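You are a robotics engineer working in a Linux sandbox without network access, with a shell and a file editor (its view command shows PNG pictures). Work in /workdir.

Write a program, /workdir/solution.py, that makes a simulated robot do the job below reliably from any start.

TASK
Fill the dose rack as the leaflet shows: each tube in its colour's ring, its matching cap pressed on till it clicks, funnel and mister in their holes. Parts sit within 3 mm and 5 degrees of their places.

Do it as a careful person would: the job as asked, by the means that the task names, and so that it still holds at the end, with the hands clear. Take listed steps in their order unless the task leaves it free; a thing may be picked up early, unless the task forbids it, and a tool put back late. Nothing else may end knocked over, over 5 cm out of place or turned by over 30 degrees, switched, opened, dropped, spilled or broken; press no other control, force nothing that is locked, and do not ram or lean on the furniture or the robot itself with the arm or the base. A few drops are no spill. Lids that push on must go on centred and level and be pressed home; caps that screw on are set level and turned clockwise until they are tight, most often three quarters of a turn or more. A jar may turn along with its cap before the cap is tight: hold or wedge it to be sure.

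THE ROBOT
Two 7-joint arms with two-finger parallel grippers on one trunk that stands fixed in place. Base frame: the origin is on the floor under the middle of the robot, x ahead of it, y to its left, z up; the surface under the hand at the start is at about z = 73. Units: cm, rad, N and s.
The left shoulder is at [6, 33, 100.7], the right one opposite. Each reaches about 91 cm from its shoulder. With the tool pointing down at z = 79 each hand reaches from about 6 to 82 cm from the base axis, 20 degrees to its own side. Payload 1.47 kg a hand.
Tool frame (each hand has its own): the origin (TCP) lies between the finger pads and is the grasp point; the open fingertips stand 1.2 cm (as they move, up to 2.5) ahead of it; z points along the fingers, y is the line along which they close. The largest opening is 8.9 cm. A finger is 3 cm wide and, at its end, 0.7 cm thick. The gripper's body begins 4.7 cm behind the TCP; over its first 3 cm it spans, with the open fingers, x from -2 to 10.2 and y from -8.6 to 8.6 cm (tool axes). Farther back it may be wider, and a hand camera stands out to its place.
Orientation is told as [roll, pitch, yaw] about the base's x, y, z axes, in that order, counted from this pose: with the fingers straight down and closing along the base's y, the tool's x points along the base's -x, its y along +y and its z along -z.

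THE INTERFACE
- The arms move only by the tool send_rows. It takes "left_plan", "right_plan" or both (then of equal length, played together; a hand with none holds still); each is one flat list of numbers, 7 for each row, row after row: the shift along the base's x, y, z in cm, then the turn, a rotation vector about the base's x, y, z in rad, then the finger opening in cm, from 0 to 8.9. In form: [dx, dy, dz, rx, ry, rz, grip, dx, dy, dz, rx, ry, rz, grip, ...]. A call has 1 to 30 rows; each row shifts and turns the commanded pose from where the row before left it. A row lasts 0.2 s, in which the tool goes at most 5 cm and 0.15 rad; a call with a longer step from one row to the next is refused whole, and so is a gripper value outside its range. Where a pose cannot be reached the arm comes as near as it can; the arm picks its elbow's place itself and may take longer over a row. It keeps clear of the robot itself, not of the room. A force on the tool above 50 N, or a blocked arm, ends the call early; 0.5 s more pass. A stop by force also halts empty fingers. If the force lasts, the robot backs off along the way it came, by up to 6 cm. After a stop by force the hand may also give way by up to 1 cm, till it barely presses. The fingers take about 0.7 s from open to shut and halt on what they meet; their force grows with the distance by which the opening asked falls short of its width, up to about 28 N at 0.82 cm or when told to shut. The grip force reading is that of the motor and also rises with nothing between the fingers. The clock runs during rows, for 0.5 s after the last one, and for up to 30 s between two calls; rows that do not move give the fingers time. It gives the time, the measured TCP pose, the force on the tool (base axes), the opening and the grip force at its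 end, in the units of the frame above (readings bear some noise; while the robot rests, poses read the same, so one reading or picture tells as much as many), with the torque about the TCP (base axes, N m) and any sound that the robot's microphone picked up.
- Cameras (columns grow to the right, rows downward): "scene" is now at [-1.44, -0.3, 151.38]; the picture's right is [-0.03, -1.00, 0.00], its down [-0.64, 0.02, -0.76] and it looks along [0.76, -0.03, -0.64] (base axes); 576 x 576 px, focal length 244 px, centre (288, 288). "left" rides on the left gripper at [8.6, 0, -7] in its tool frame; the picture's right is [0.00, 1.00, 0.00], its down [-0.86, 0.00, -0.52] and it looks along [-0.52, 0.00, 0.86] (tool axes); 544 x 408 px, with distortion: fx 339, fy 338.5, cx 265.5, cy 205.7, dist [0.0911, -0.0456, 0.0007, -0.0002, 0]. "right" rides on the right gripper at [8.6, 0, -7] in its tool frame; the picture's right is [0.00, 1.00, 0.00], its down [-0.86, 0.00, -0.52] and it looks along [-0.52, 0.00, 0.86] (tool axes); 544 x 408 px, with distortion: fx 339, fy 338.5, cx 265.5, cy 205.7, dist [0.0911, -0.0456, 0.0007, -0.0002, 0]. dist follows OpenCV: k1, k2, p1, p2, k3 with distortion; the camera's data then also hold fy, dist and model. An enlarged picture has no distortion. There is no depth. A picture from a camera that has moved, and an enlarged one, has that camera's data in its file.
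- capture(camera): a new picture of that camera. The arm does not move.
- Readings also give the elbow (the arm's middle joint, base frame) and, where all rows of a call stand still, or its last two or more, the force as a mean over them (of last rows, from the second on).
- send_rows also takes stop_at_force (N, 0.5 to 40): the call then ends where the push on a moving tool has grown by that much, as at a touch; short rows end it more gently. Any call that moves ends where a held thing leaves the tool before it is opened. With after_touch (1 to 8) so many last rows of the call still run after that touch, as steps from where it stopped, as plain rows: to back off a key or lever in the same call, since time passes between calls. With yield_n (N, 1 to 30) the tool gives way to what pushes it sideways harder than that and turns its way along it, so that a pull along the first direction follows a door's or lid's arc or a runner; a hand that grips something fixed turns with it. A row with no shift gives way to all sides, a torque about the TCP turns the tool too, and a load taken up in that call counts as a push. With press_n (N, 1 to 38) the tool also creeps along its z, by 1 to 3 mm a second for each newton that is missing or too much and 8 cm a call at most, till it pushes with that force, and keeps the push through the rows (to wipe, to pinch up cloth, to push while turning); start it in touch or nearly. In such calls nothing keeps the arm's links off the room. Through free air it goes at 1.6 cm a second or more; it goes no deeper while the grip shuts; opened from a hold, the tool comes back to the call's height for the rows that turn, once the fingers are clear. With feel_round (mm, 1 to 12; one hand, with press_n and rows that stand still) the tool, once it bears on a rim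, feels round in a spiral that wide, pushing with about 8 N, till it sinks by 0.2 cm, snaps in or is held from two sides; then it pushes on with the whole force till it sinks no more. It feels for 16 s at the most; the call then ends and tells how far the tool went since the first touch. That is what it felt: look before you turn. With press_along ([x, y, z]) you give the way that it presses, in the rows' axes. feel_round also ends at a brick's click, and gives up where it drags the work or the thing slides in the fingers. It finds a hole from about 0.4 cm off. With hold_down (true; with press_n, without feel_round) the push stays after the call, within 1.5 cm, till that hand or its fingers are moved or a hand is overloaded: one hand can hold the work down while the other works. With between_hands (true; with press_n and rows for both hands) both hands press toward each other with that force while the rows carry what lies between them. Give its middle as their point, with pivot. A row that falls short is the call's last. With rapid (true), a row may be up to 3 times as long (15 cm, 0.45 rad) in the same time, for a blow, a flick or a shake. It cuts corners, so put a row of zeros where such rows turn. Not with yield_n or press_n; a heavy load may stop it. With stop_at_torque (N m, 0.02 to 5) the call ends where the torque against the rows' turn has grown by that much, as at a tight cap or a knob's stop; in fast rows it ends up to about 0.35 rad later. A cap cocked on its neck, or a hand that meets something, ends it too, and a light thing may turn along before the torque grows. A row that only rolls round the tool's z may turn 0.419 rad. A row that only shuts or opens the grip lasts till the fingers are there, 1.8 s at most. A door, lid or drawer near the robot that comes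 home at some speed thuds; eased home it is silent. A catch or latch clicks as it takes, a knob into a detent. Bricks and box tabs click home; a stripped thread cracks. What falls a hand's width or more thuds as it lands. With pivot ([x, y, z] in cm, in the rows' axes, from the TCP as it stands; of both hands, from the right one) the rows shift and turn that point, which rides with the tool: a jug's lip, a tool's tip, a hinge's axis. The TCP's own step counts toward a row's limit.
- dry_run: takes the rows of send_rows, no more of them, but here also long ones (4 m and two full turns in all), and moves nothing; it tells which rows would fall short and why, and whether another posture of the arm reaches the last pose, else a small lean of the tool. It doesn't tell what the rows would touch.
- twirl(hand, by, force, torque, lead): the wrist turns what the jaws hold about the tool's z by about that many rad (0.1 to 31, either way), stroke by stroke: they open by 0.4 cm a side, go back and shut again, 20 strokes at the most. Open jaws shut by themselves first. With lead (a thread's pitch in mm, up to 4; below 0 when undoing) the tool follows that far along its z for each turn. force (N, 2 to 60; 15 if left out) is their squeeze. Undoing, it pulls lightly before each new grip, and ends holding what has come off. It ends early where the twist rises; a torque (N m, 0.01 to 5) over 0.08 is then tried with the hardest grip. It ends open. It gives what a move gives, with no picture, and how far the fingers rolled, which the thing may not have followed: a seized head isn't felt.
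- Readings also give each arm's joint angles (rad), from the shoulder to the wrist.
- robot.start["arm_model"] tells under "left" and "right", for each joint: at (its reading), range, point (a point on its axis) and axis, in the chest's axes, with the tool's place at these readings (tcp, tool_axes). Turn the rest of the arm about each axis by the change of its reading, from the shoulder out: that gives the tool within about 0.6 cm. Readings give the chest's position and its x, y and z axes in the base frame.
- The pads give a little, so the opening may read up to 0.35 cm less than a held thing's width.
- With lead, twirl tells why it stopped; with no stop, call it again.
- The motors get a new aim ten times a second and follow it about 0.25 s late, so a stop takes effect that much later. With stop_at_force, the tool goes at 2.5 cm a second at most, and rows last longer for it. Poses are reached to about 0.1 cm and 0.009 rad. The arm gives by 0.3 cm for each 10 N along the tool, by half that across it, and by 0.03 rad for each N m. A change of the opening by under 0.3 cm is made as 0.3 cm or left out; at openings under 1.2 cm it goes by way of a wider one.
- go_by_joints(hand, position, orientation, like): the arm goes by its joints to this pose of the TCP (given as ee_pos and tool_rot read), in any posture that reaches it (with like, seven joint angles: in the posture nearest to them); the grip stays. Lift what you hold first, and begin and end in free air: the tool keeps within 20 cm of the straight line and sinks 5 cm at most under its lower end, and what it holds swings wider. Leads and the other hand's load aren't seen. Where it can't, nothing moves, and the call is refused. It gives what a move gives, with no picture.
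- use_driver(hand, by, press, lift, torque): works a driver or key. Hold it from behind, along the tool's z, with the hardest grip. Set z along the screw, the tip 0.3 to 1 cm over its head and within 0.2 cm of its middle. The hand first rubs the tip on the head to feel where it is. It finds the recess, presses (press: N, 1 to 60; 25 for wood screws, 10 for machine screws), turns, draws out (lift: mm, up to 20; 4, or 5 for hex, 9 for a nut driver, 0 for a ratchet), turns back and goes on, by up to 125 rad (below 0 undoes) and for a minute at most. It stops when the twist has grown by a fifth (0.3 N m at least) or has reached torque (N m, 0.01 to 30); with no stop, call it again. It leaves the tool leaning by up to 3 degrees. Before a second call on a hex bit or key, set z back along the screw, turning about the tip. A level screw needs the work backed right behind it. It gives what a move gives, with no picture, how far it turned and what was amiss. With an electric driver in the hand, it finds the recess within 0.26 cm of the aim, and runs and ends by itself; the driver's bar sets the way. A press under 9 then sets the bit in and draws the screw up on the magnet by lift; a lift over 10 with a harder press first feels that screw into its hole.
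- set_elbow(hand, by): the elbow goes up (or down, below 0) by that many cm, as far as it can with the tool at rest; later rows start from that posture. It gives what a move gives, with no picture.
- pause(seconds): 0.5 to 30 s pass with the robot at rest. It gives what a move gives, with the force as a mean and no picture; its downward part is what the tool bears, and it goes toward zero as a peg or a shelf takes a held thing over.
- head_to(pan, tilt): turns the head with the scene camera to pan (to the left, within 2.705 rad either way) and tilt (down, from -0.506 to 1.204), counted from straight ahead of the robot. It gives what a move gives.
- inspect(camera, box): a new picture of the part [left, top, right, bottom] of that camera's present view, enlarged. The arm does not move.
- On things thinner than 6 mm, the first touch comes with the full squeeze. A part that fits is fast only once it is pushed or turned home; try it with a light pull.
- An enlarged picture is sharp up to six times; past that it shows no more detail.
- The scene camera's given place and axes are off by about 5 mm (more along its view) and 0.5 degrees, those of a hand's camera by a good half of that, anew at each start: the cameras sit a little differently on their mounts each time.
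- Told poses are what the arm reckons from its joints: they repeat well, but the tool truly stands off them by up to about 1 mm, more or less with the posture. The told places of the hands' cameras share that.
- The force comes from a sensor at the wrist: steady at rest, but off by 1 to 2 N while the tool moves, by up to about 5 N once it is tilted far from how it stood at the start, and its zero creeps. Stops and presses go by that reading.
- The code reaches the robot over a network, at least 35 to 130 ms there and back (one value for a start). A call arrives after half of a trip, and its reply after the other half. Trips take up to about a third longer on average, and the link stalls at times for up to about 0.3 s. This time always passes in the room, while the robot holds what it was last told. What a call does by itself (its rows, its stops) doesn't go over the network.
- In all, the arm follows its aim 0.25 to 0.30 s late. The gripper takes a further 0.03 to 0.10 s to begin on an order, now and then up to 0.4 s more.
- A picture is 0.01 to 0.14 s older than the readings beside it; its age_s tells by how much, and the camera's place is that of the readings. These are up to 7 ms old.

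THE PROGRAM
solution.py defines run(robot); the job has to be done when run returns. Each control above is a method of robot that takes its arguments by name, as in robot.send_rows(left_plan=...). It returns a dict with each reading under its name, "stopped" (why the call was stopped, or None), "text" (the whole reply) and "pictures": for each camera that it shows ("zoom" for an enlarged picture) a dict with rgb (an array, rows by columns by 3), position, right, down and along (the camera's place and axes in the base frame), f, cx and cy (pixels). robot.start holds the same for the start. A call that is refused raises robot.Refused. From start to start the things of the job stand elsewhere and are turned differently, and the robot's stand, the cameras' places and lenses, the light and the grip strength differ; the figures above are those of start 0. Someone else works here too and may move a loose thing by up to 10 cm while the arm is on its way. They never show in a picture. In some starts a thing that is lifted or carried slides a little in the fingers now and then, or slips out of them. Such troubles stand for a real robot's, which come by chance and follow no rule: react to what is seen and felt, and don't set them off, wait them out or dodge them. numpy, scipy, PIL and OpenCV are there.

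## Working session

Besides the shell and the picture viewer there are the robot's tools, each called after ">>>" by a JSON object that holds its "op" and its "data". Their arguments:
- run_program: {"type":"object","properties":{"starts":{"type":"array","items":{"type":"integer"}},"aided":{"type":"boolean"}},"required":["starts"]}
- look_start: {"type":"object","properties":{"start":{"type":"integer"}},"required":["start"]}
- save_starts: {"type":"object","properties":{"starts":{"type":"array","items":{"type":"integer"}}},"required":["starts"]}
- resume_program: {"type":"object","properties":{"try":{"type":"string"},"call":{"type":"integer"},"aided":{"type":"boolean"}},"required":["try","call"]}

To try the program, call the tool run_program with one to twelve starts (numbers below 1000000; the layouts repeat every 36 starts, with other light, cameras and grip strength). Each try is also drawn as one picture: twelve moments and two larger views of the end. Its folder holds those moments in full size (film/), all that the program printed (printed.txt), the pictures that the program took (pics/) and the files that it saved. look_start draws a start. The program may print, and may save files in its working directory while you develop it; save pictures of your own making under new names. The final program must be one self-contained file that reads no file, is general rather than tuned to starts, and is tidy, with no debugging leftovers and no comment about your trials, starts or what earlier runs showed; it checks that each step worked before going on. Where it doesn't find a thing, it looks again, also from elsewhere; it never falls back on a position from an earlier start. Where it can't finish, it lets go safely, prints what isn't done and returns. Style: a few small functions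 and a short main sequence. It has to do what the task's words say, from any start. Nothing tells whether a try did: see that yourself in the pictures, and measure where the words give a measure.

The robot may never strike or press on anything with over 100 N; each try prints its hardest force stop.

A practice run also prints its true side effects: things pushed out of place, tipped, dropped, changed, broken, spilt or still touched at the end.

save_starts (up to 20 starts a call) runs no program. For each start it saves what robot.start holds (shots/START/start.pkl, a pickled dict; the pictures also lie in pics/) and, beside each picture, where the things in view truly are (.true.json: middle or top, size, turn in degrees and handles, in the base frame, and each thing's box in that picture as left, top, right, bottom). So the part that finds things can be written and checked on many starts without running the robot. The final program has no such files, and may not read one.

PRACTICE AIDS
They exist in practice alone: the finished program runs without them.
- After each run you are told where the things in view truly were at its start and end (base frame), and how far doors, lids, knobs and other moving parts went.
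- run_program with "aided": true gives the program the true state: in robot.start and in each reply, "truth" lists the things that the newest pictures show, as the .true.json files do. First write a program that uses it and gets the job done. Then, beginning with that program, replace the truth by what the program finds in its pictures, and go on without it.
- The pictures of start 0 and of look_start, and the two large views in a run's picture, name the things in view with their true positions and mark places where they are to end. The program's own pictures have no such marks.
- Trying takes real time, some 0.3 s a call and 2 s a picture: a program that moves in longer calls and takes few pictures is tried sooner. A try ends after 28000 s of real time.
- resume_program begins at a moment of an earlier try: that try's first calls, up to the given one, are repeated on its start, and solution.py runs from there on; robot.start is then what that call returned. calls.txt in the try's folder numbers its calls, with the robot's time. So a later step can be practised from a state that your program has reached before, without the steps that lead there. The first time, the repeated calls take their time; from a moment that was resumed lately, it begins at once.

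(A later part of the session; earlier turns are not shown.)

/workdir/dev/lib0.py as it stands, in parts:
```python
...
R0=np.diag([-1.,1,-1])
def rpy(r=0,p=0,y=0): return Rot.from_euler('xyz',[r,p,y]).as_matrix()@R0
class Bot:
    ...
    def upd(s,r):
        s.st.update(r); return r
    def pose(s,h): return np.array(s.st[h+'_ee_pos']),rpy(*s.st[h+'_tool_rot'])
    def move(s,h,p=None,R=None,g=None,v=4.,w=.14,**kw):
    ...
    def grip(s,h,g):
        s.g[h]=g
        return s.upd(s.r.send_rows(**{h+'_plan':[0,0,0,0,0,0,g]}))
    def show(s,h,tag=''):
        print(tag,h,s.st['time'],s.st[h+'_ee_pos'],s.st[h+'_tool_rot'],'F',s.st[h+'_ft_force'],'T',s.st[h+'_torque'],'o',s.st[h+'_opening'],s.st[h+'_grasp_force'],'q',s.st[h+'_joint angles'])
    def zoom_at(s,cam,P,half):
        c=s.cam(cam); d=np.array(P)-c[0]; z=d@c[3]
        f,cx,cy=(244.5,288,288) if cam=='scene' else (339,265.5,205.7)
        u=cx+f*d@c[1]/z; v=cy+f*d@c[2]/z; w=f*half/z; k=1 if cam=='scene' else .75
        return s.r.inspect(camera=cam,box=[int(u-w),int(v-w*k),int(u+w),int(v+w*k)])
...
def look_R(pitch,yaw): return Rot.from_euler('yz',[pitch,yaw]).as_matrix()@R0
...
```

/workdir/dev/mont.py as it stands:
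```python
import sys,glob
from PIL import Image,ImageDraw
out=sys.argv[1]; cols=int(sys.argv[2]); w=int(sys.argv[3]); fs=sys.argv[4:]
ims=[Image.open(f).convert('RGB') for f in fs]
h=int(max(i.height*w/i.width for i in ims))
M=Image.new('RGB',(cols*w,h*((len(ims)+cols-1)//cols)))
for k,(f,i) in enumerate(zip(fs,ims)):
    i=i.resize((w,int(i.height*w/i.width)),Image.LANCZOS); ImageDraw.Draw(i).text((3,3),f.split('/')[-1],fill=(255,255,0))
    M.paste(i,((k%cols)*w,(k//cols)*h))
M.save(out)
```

View /workdir/mine/m.png

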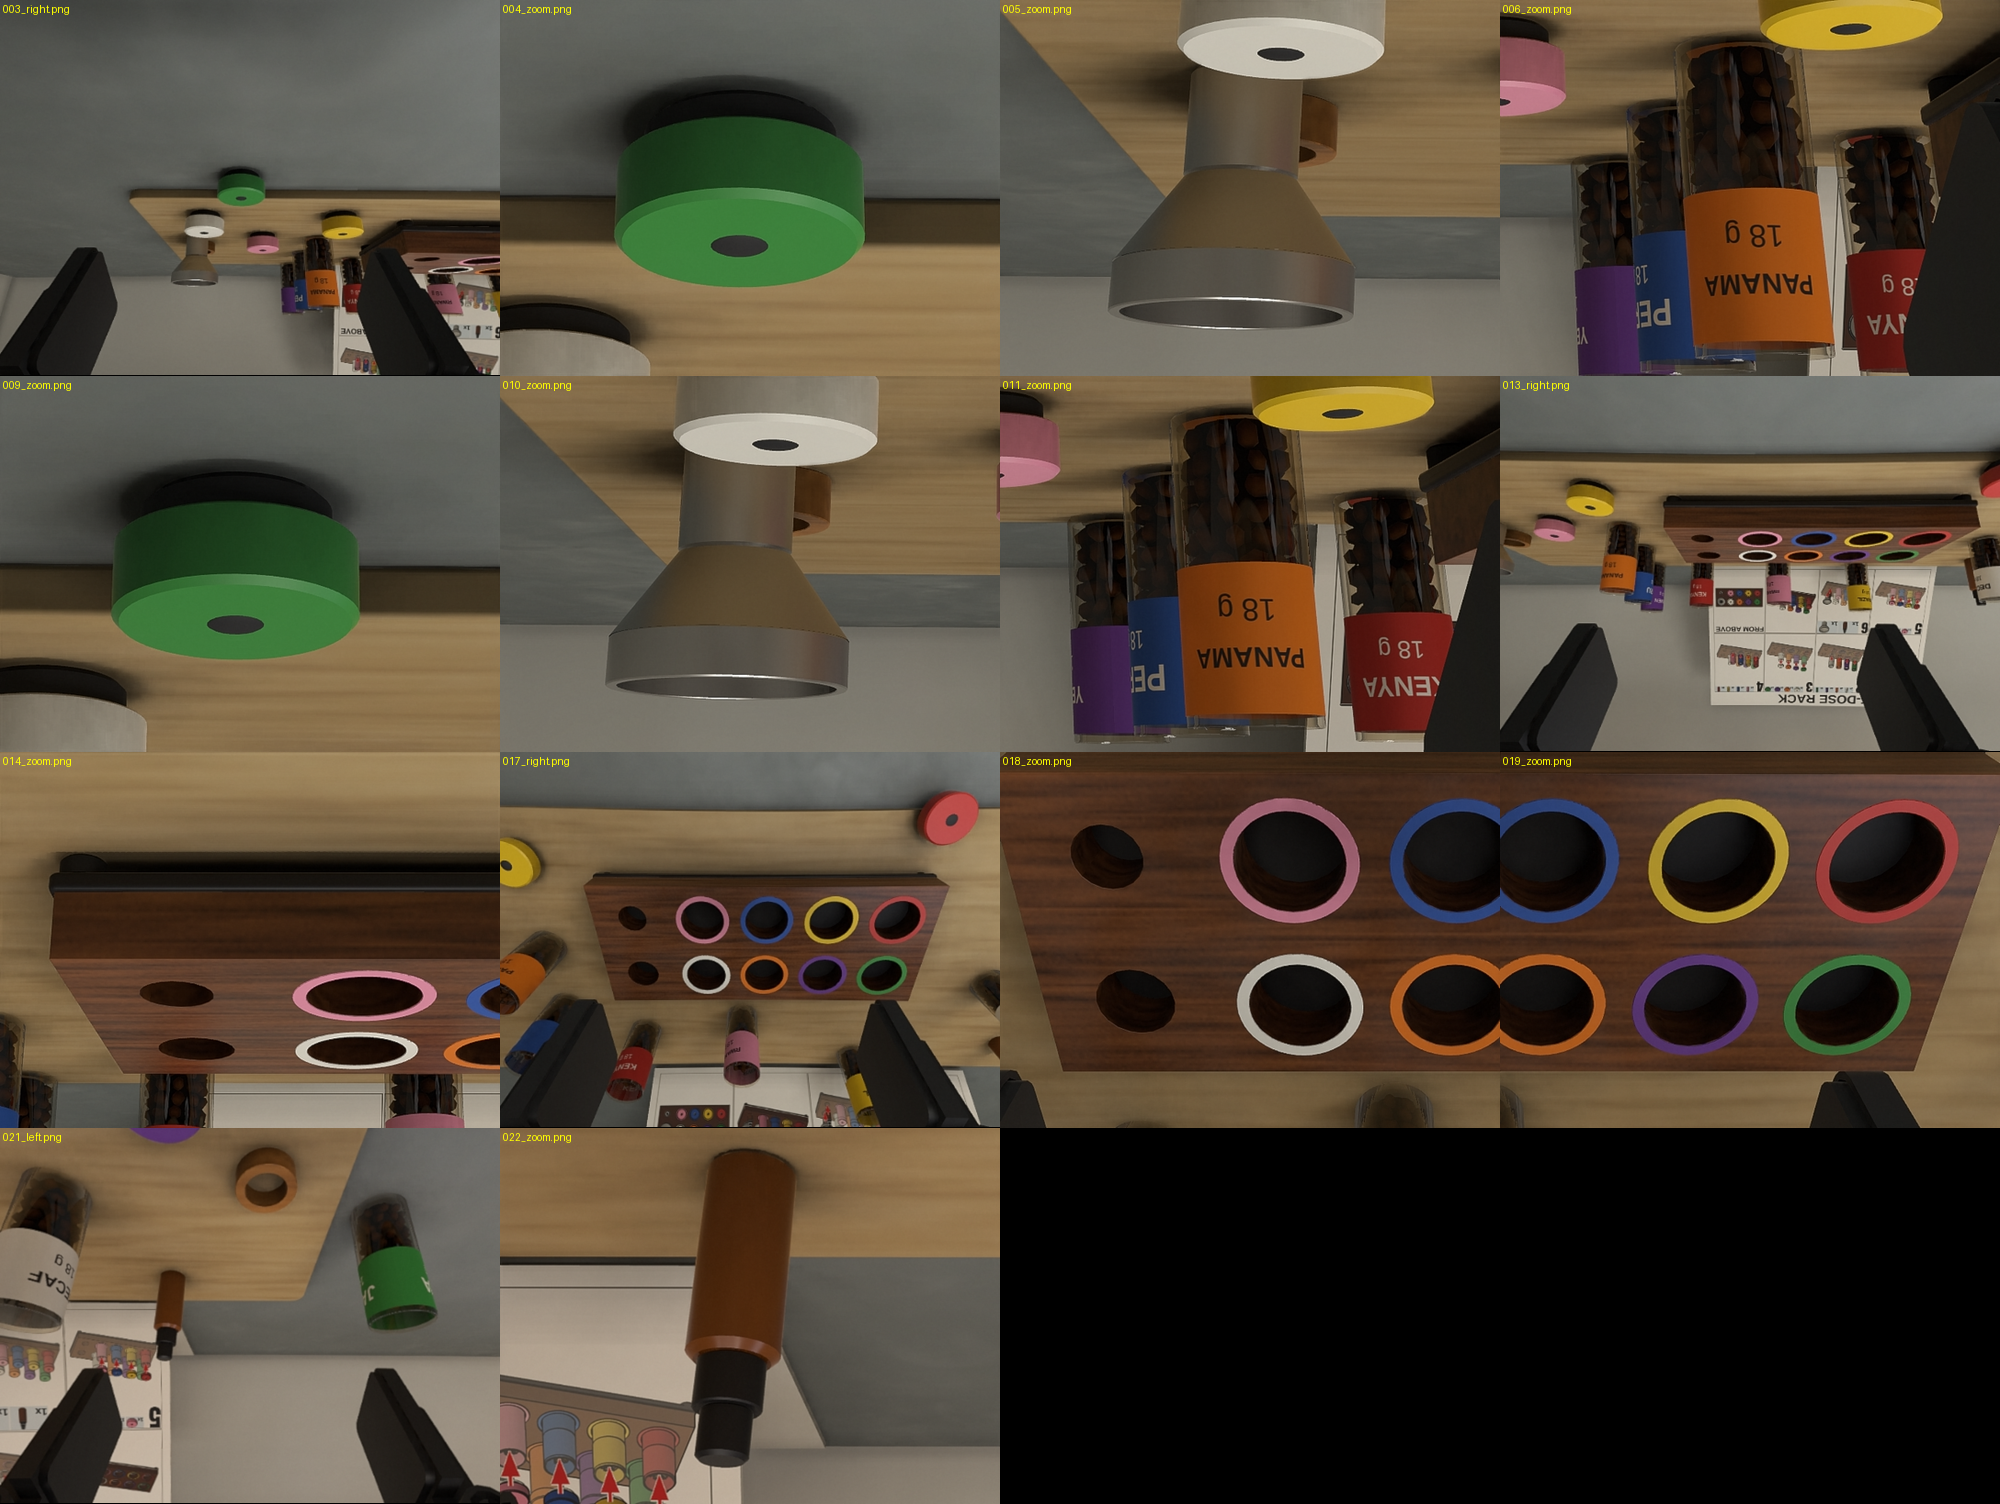

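```bash
cd /workdir; cat dev/lib0.py > solution.py; cat >> solution.py <<'E'
def run(robot):
    b=Bot(robot); L=[]
    t0=time.time()
    b.move('left',[35,45,105])
    R=look_R(0.62,0)
    b.move('right',[42,-8,112],R); b.show('right')
    def shot():
        p,R=b.pose('right')
        r=b.zoom_at('scene',p+R@[0,0,-9],17); L.append((p,R,b.st['right_opening'],r['pictures']['zoom']))
    shot()
    b.grip('right',4.6); shot()
    b.grip('right',0); shot()
    b.move('right',R=R@Rot.from_euler('z',np.pi/2).as_matrix(),g=4.6); b.show('right'); shot()
    b.move('right',R=R@Rot.from_euler('z',np.pi*.99).as_matrix()); b.show('right'); shot()
    b.move('right',R=R@Rot.from_euler('z',np.pi/2).as_matrix())
    b.move('right',[36,-15,90],R0)
    pickle.dump(L,open('grip.pkl','wb'))
    for g in (8.9,7,5.5,4.6,3.6,2.2,0):
        b.move('right',[36,-15,77],R0,g=g)
        b.grip('right',g)
        t=time.time()
        r=b.move('right',[36,-15,73],v=.2,stop_at_force=3); b.show('right',g); print(time.time()-t)
        r=b.upd(robot.pause(seconds=.5)); b.show('right')
    b.move('right',[36,-15,90],R0)
    print(time.time()-t0)
E
```

```text
(no output)
```

>>> {"op": "run_program", "data": {"starts": [0]}}

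```text
start 0: the program ran to its end; ended at 65 s after 42 calls; force stops 0; side effects: none; picture: runs/005_start0/film.png
truly, at the start (base frame, cm): walnut dose rack middle [61.5, -7.5, 75.7], turned -90.0 degrees; red dose tube middle [75.4, -21.3, 78.2], turned -72.0 degrees; yellow dose tube middle [79.8, 4.7, 78.2], turned 69.0 degrees; blue dose tube middle [71.2, -29.6, 78.2], turned -8.0 degrees; pink dose tube middle [73.1, -9.5, 78.2], turned 144.0 degrees; green dose tube middle [70.5, 37.7, 77.2], turned 19.0 degrees; purple dose tube middle [80.8, -30.4, 78.2], turned 17.0 degrees; orange dose tube middle [63.2, -29.4, 78.2], turned 104.0 degrees; white dose tube middle [67.9, 17.5, 78.2], turned 9.0 degrees; bean funnel middle [63.1, -44.7, 76.8], turned -113.0 degrees; bean mister middle [77.2, 22.3, 77.8], turned -73.0 degrees; red tube cap middle [50.5, 6.8, 75.0], turned -96.0 degrees; yellow tube cap middle [54.2, -29.0, 75.0], turned -90.0 degrees; blue tube cap middle [48.4, 21.9, 74.1], turned 37.0 degrees; pink tube cap middle [61.7, -36.5, 75.0], turned -90.0 degrees; green tube cap middle [47.4, -39.1, 74.0], turned 97.0 degrees
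truly, at the end (base frame, cm): walnut dose rack middle [61.5, -7.5, 75.7], turned -90.0 degrees; red dose tube middle [75.4, -21.3, 78.2], turned -72.0 degrees; yellow dose tube middle [79.8, 4.7, 78.2], turned 69.0 degrees; blue dose tube middle [71.2, -29.6, 78.2], turned -8.0 degrees; pink dose tube middle [73.1, -9.5, 78.2], turned 144.0 degrees; green dose tube middle [70.5, 37.7, 77.2], turned 19.0 degrees; purple dose tube middle [80.8, -30.4, 78.2], turned 17.0 degrees; orange dose tube middle [63.2, -29.4, 78.2], turned 104.0 degrees; white dose tube middle [67.9, 17.5, 78.2], turned 9.0 degrees; bean funnel middle [63.1, -44.7, 76.8], turned -113.0 degrees; bean mister middle [77.2, 22.3, 77.8], turned -73.0 degrees; red tube cap middle [50.5, 6.8, 75.0], turned -96.0 degrees; yellow tube cap middle [54.2, -29.0, 75.0], turned -90.0 degrees; blue tube cap middle [48.4, 21.9, 74.1], turned 37.0 degrees; pink tube cap middle [61.7, -36.5, 75.0], turned -90.0 degrees; green tube cap middle [47.4, -39.1, 74.0], turned 97.0 degrees
 much as was asked; the commanded pose now lies on the row's line, as far along as the tool got
5.5 right 38.3 [36.01, -15.0, 75.19] [0.0, -0.005, -0.003] F [-0.1, -0.3, 0.9] T [0.03, 0.0, 0.01] o 5.52 0.1 q [1.466, 0.166, -0.859, 2.677, 0.344, 0.372, -2.847]
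1.4548838138580322
 right 39.4 [36.01, -15.0, 75.19] [0.0, -0.005, -0.003] F [0.4, 0.1, 0.4] T [0.01, 0.01, 0.0] o 5.52 0.1 q [1.466, 0.166, -0.86, 2.677, 0.344, 0.37, -2.845]
stopped stopped in row 11 (right hand): the force on the tool changed by as much as was asked; the commanded pose now lies on the row's line, as far along as the tool got
4.6 right 44.4 [35.99, -15.06, 75.35] [0.002, 0.0, 0.003] F [0.2, 0.0, 0.6] T [-0.02, 0.0, 0.02] o 4.6 0.8 q [1.466, 0.159, -0.864, 2.676, 0.333, 0.382, -2.848]
1.7578175067901611
 right 45.5 [35.96, -15.05, 75.35] [0.002, 0.002, 0.005] F [-0.1, -0.1, 0.8] T [-0.02, -0.04, 0.01] o 4.6 0.9 q [1.466, 0.159, -0.866, 2.676, 0.332, 0.382, -2.848]
stopped stopped in row 10 (right hand): the force on the tool changed by as much as was asked; the commanded pose now lies on the row's line, as far along as the tool got
3.6 right 50.3 [36.03, -15.01, 75.44] [0.0, 0.0, -0.004] F [0.1, -0.2, 1.1] T [-0.02, -0.01, -0.01] o 3.59 0.1 q [1.464, 0.154, -0.866, 2.674, 0.319, 0.386, -2.833]
1.8052256107330322
 right 51.4 [36.02, -15.0, 75.44] [0.0, 0.0, -0.004] F [0.1, -0.4, 0.9] T [0.03, -0.03, 0.0] o 3.59 0.1 q [1.464, 0.154, -0.866, 2.674, 0.319, 0.384, -2.831]
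stopped stopped in row 10 (right hand): the force on the tool changed by as much as was asked; the commanded pose now lies on the row's line, as far along as the tool got
2.2 right 56.2 [36.03, -15.03, 75.52] [0.0, 0.0, -0.004] F [0.2, 0.2, 0.2] T [-0.04, 0.01, 0.01] o 2.21 0.1 q [1.463, 0.15, -0.867, 2.676, 0.309, 0.386, -2.824]
1.8231995105743408
 right 57.3 [36.01, -15.02, 75.52] [0.0, 0.0, -0.004] F [0.2, -0.2, 0.2] T [0.01, 0.03, 0.01] o 2.21 0.0 q [1.463, 0.148, -0.867, 2.676, 0.309, 0.386, -2.824]
stopped stopped in row 10 (right hand): the force on the tool changed by as much as was asked; the commanded pose now lies on the row's line, as far along as the tool got
0 right 62.2 [36.01, -15.02, 75.43] [0.0, 0.0, 0.005] F [-0.1, -0.1, 0.0] T [0.0, -0.01, 0.0] o 0.0 21.5 q [1.452, 0.152, -0.855, 2.676, 0.312, 0.384, -2.833]
1.9439270496368408
 right 63.3 [36.01, -15.01, 75.44] [0.0, 0.0, 0.005] F [-0.2, -0.3, 0.1] T [0.04, -0.02, 0.0] o 0.0 21.8 q [1.452, 0.152, -0.855, 2.676, 0.312, 0.384, -2.833]
44.58168625831604
```

```bash
cd /workdir; ls . runs/005_start0; grep -v stopped runs/005_start0/printed.txt | cut -c1-130 | head -14; python3 dev/mont.py mine/m.png 3 576 $(ls runs/005_start0/pics/*.png | grep -v /000_)
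```

```text
.:
dev
mine
pics
runs
shots
solution.py
start0

runs/005_start0:
calls.txt
film
film.png
grip.pkl
pics
printed.txt
solution.py
 right 3.9 [42.04, -8.0, 112.04] [-0.003, 0.612, -0.002] F [0.6, -1.1, 0.9] T [0.12, 0.01, -0.08] o 8.88 0.1 q [1.054, 0.572, -1.0
 right 9.8 [42.02, -7.98, 112.0] [-0.619, 0.002, -1.576] F [0.5, -0.1, 0.4] T [0.0, 0.02, -0.01] o 4.64 0.0 q [1.141, 0.747, -1.4,
 right 12.7 [42.0, -7.97, 111.96] [-0.026, -0.619, -3.098] F [0.4, -0.4, 0.3] T [0.05, 0.02, -0.03] o 4.64 0.0 q [1.134, 0.915, -1
8.9 right 25.3 [36.08, -14.98, 74.23] [0.002, 0.004, -0.005] F [-0.1, -0.3, 2.4] T [-0.11, -0.02, -0.01] o 8.88 0.2 q [1.421, 0.21
2.3093411922454834
 right 26.4 [36.08, -14.98, 74.23] [0.003, 0.004, -0.005] F [0.1, 0.0, 2.2] T [-0.14, -0.02, 0.0] o 8.88 0.0 q [1.419, 0.216, -0.7
7 right 32.0 [35.98, -14.94, 74.89] [0.002, 0.002, 0.004] F [0.2, -0.2, 1.0] T [-0.05, -0.02, 0.01] o 6.99 0.2 q [1.45, 0.185, -0.
1.8415892124176025
 right 33.1 [35.97, -14.93, 74.89] [0.002, 0.004, 0.004] F [0.4, -0.1, 1.3] T [-0.07, -0.03, 0.02] o 6.99 1.1 q [1.45, 0.185, -0.8
5.5 right 38.3 [36.01, -15.0, 75.19] [0.0, -0.005, -0.003] F [-0.1, -0.3, 0.9] T [0.03, 0.0, 0.01] o 5.52 0.1 q [1.466, 0.166, -0.
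1.4548838138580322
 right 39.4 [36.01, -15.0, 75.19] [0.0, -0.005, -0.003] F [0.4, 0.1, 0.4] T [0.01, 0.01, 0.0] o 5.52 0.1 q [1.466, 0.166, -0.86, 2
4.6 right 44.4 [35.99, -15.06, 75.35] [0.002, 0.0, 0.003] F [0.2, 0.0, 0.6] T [-0.02, 0.0, 0.02] o 4.6 0.8 q [1.466, 0.159, -0.864
1.7578175067901611
```

View /workdir/mine/m.png

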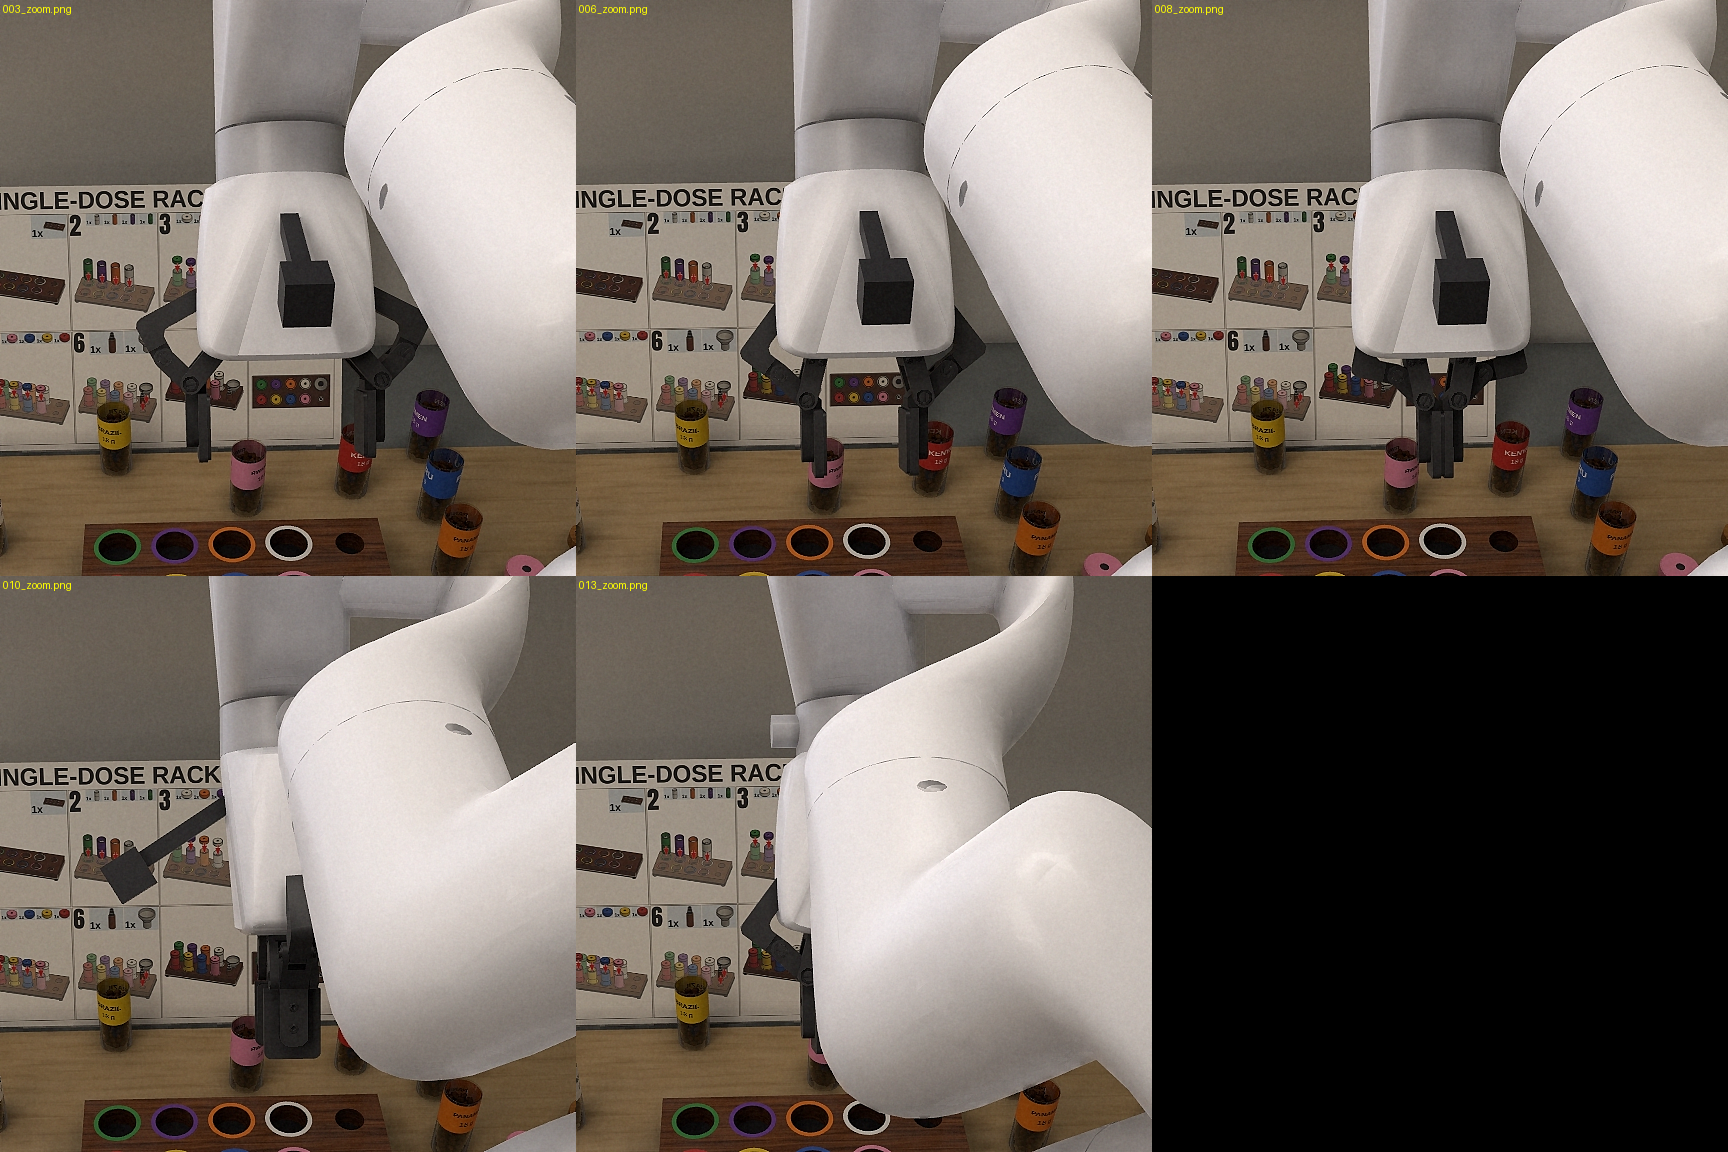

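```bash
cd /workdir; cat > /tmp/a.py <<'E'
import pickle,numpy as np,cv2
L=pickle.load(open('runs/005_start0/grip.pkl','rb'))
outs=[]
for k,(p,R,o,pic) in enumerate(L[:4]):
    # rectify onto tool plane
    s=30
    a=np.arange(-12*s,12*s)/s; z=np.arange(-20*s,4*s)/s
    A,Z=np.meshgrid(a,z)
    P=np.stack([0*A,A,Z],-1) if k<3 else np.stack([A,0*A,Z],-1)
    W=p+P@R.T-pic['position']
    d=W@pic['along']; u=pic['cx']+pic['f']*(W@pic['right'])/d; v=pic['cy']+pic['f']*(W@pic['down'])/d
    im=cv2.remap(pic['rgb'],u.astype('f4'),v.astype('f4'),cv2.INTER_CUBIC)
    im=(255*(im/255.)**.6).astype('u1').copy()
    for i in range(-12,13,2):
        cv2.line(im,((i+12)*s,0),((i+12)*s,24*s),(0,255,0),1); cv2.putText(im,str(i),((i+12)*s+2,12),0,.45,(255,0,0),1)
    for i in range(-20,5,2):
        cv2.line(im,(0,(i+20)*s),(24*s,(i+20)*s),(0,255,0),1); cv2.putText(im,str(i),(2,(i+20)*s-2),0,.45,(255,0,0),1)
    outs.append(im)
cv2.imwrite('mine/m.png',np.vstack([np.hstack(outs[:2]),np.hstack(outs[2:])])[...,::-1])
E
python3 /tmp/a.py
```

```text
(no output)
```

View /workdir/mine/m.png

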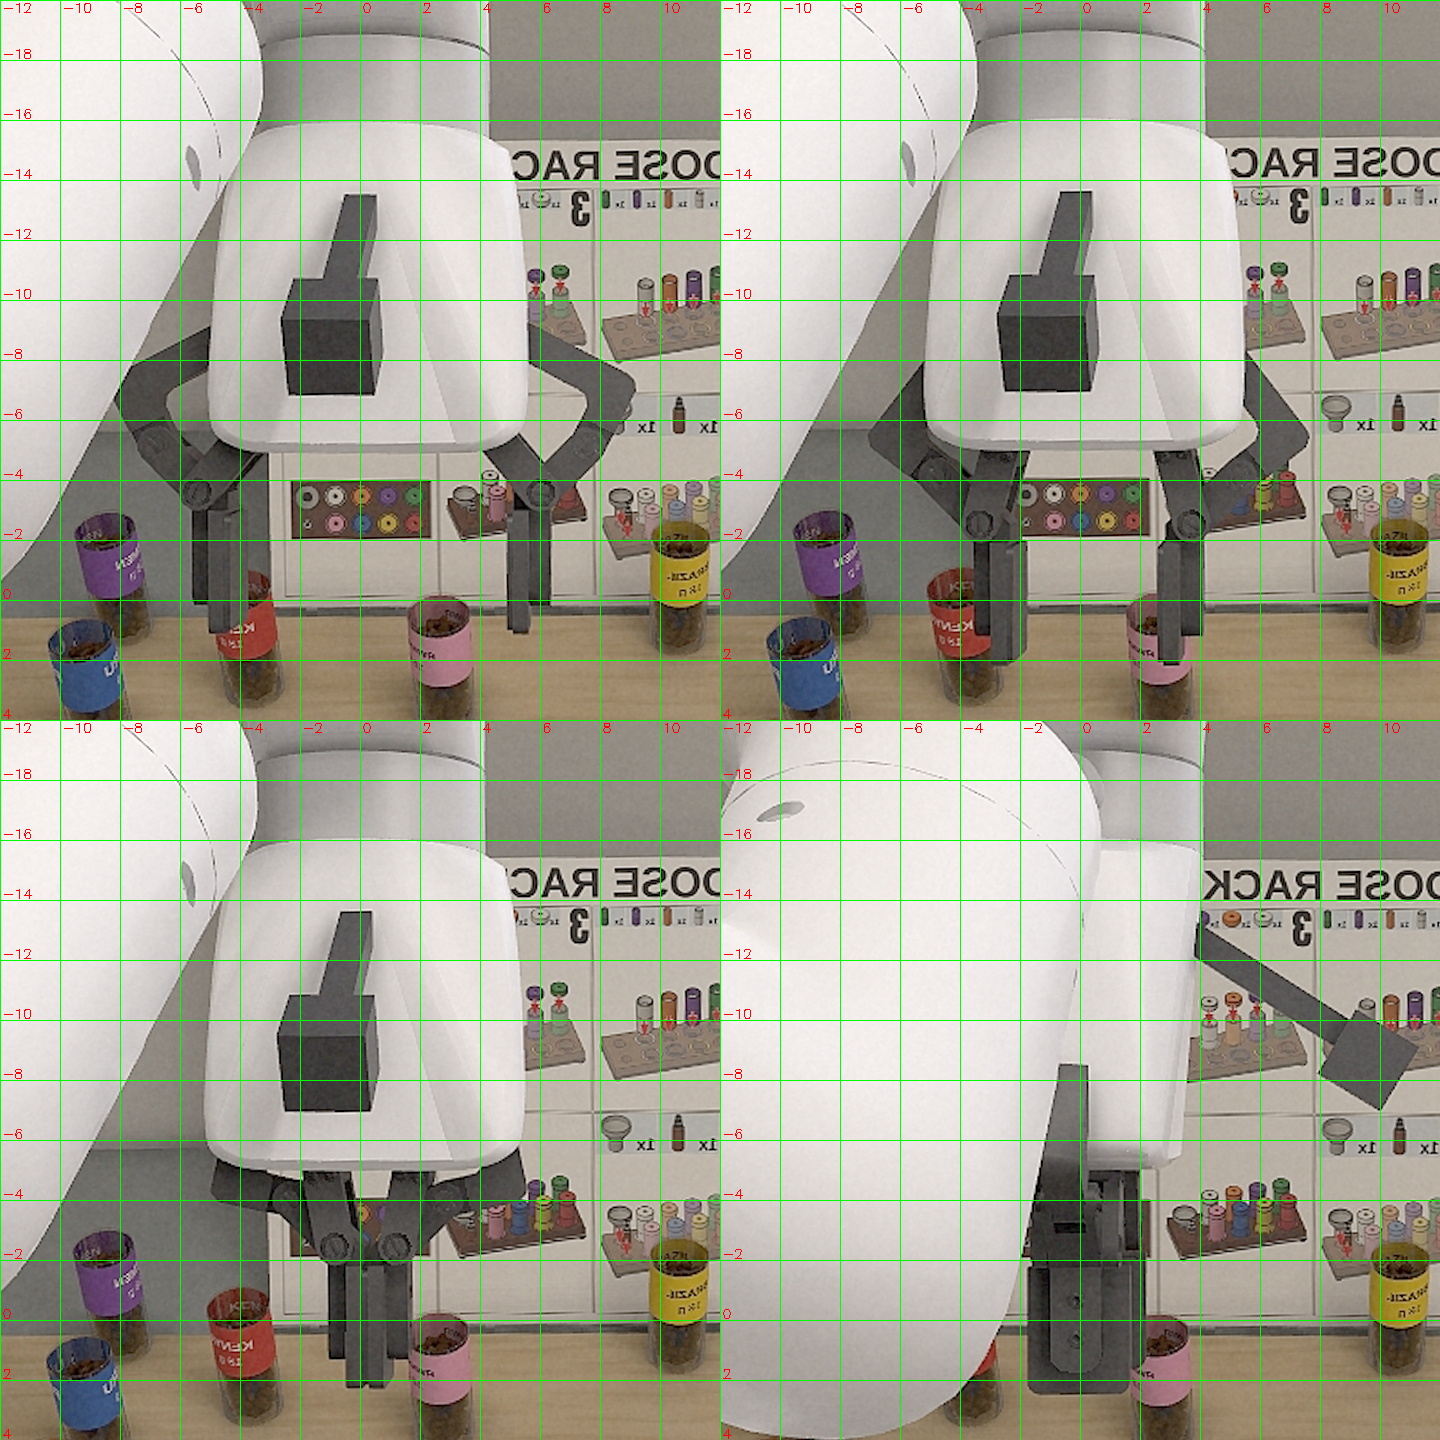

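```bash
cd /workdir
cat > /tmp/a.py <<'E'
import json,numpy as np,cv2
from scipy.optimize import least_squares
def load(n):
    d=json.load(open(f'runs/004_start0/pics/{n}.json')); im=cv2.imread(f'runs/004_start0/pics/{n}.png'); return d,im
d,im=load('017_right')
s=40
xs=np.arange(53,70,1/s); ys=np.arange(-25,10,1/s)
Y,X=np.meshgrid(ys,xs)
def rect(n,z):
    d,im=load(n)
    W=np.stack([X,Y,0*X+z],-1)-d['position']
    q=W@np.array([d['right'],d['down'],d['along']]).T
    x=q[...,0]/q[...,2];y=q[...,1]/q[...,2]
    if 'dist' in d:
        k=d['dist'];r=x*x+y*y;g=1+k[0]*r+k[1]*r*r;x=x*g;y=y*g
    return cv2.remap(im,(d['cx']+d['f']*x).astype('f4'),(d['cy']+d.get('fy',d['f'])*y).astype('f4'),cv2.INTER_CUBIC)
a=np.maximum(rect('018_zoom',77.5),rect('019_zoom',77.5))
a=(255*(a/255.)**.6).astype('u1').copy()
for y in range(-25,10): cv2.line(a,((y+25)*s,0),((y+25)*s,12),(0,255,0)); cv2.putText(a,str(y),((y+25)*s,26),0,.4,(0,255,0))
for x in range(53,70): cv2.line(a,(0,(x-53)*s),(12,(x-53)*s),(0,255,0)); cv2.putText(a,str(x),(14,(x-53)*s),0,.4,(0,255,0))
cv2.imwrite('mine/m.png',a)
# side views of parts, rectified on the vertical plane through the axis facing the camera
outs=[]
for n,P,H in(('009_zoom',[47.4,-39.1,73],3),('010_zoom',[63.1,-44.7,74],7),('011_zoom',[63.2,-29.4,74],9),('022_zoom',[77.2,22.3,74],9)):
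    d,im=load(n); P=np.array(P,float); v=P-d['position']; v[2]=0; v/=np.linalg.norm(v); u=np.cross(v,[0,0,1])
    s2=70; A,Z=np.meshgrid(np.arange(-3.5,3.5,1/s2),np.arange(9.5,-1.5,-1/s2))
    W=P+A[...,None]*u+Z[...,None]*[0,0,1]-d['position']
    q=W@np.array([d['right'],d['down'],d['along']]).T
    o=cv2.remap(im,(d['cx']+d['f']*q[...,0]/q[...,2]).astype('f4'),(d['cy']+d['f']*q[...,1]/q[...,2]).astype('f4'),cv2.INTER_CUBIC)
    o=(255*(o/255.)**.6).astype('u1').copy()
    for z in range(0,10): cv2.line(o,(0,int((9.5-z)*s2)),(490,int((9.5-z)*s2)),(0,255,0)); cv2.putText(o,str(z),(2,int((9.5-z)*s2)),0,.5,(0,0,255))
    for x in range(-3,4): cv2.line(o,(int((x+3.5)*s2),0),(int((x+3.5)*s2),770),(0,255,0))
    outs.append(o)
b=np.hstack(outs)
cv2.imwrite('mine/m.png',np.vstack([np.pad(a,((0,0),(0,b.shape[1]-a.shape[1]),(0,0))),b]))
E
python3 /tmp/a.py
```

```text
(no output)
```

View /workdir/mine/m.png

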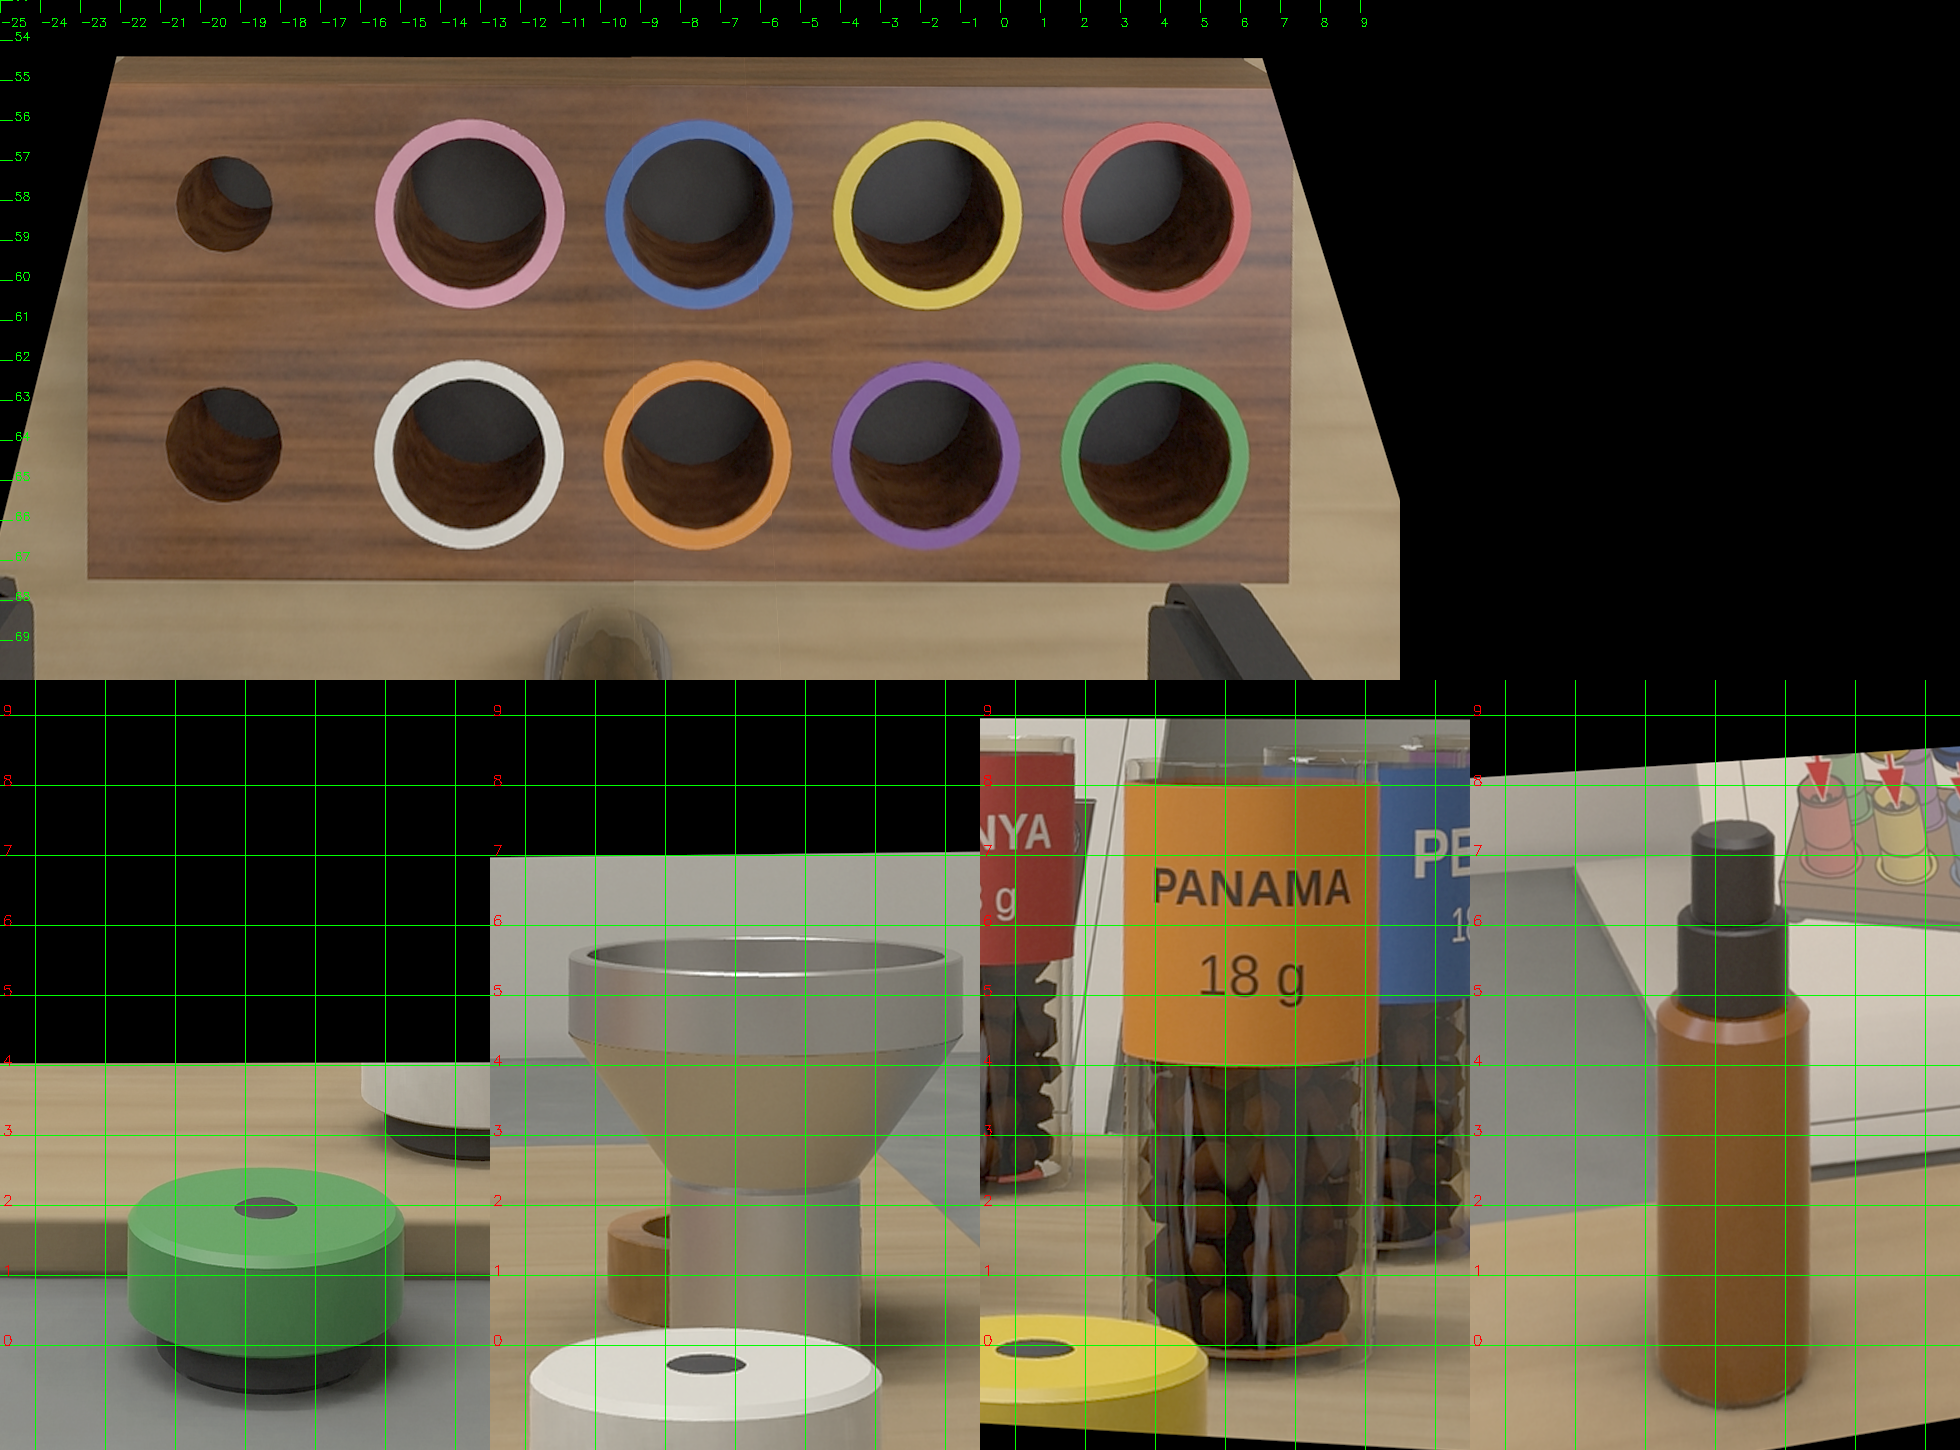

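```bash
cd /workdir; cat dev/lib0.py > solution.py; cat >> solution.py <<'E'
def extra(r):
    print('   ',r['stopped'],[l for l in r['text'].split('\n') if not l.startswith(('left','right','chest','head','time'))])
def tr(r,n):
    print('   TRUE',[(t['centre'],t['tilt'],t['foot_top_z']) for t in r['truth'] if t['name']==n])
def run(robot):
    b=Bot(robot); h='right'
    R=rpy(0,0,-1.57)
    b.move(h,[63.2,-29.4,92],R,g=5.5); b.show(h)
    for i in range(3):
        b.upd(robot.send_rows(right_plan=[0,0,0,0,0,0,5.5])); b.show(h,'zero')
    for i in range(4):
        b.upd(robot.send_rows(right_plan=[.03,0,0,0,0,0,5.5])); b.show(h,'+.03')
    b.move(h,[63.2,-29.4,87],R); robot.capture(camera=h)
    b.move(h,[63.2,-29.4,82.4],R); b.show(h)
    extra(b.grip(h,0)); b.show(h,'grip')
    b.move(h,[63.2,-29.4,93],R); b.show(h)
    H=np.array([64.5,-7.2])
    b.move(h,[*H,93],R)
    b.move(h,[*H,87.5],R); b.move(h,[*H,87.5],R); b.show(h)
    r=robot.capture(camera=h); tr(r,'orange dose tube')
    b.zoom_at(h,[*H,82],6)
    extra(b.move(h,[*H,82],v=.4,stop_at_force=4)); b.show(h,'in')
    r=robot.capture(camera=h); tr(r,'orange dose tube')
    extra(b.grip(h,4.6))
    b.move(h,[*H,92],R)
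    r=robot.capture(camera=h); tr(r,'orange dose tube')
    C=np.array([54.2,-29.0])
    R=rpy(0,0,-.3)
    b.move(h,[*C,92],R,g=5.5)
    b.move(h,[*C,81],R); robot.capture(camera=h)
    b.move(h,[*C,76.9],R); b.show(h)
    extra(b.grip(h,0)); b.show(h,'grip')
    b.move(h,[*C,92],R); 
    b.move(h,[*H,92],R); 
    b.move(h,[*H,88],R); b.move(h,[*H,88],R); b.show(h)
    r=robot.capture(camera=h); tr(r,'yellow tube cap')
    b.zoom_at(h,[*H,85],4)
    extra(b.move(h,[*H,84],v=.3,stop_at_force=3)); b.show(h,'touch')
    r=robot.capture(camera=h); tr(r,'yellow tube cap'); tr(r,'orange dose tube')
    for i in range(10):
        r=b.upd(robot.send_rows(right_plan=[0,0,-.15,0,0,0,0])); extra(r); b.show(h,'step'); tr(r,'yellow tube cap')
        if b.st['right_ft_force'][2]>34: break
    r=robot.capture(camera=h); tr(r,'yellow tube cap'); tr(r,'orange dose tube')
    b.upd(robot.send_rows(right_plan=[0,0,.8,0,0,0,0])); b.show(h)
    extra(b.grip(h,4.8))
    b.move(h,[*H,92],R)
    r=robot.capture(camera=h); tr(r,'yellow tube cap'); tr(r,'orange dose tube')
E
sed -i "s/,'q',s.st\[h+'_joint angles'\])/)/; s/'T',s.st\[h+'_torque'\],//" solution.py
```

```text
(no output)
```

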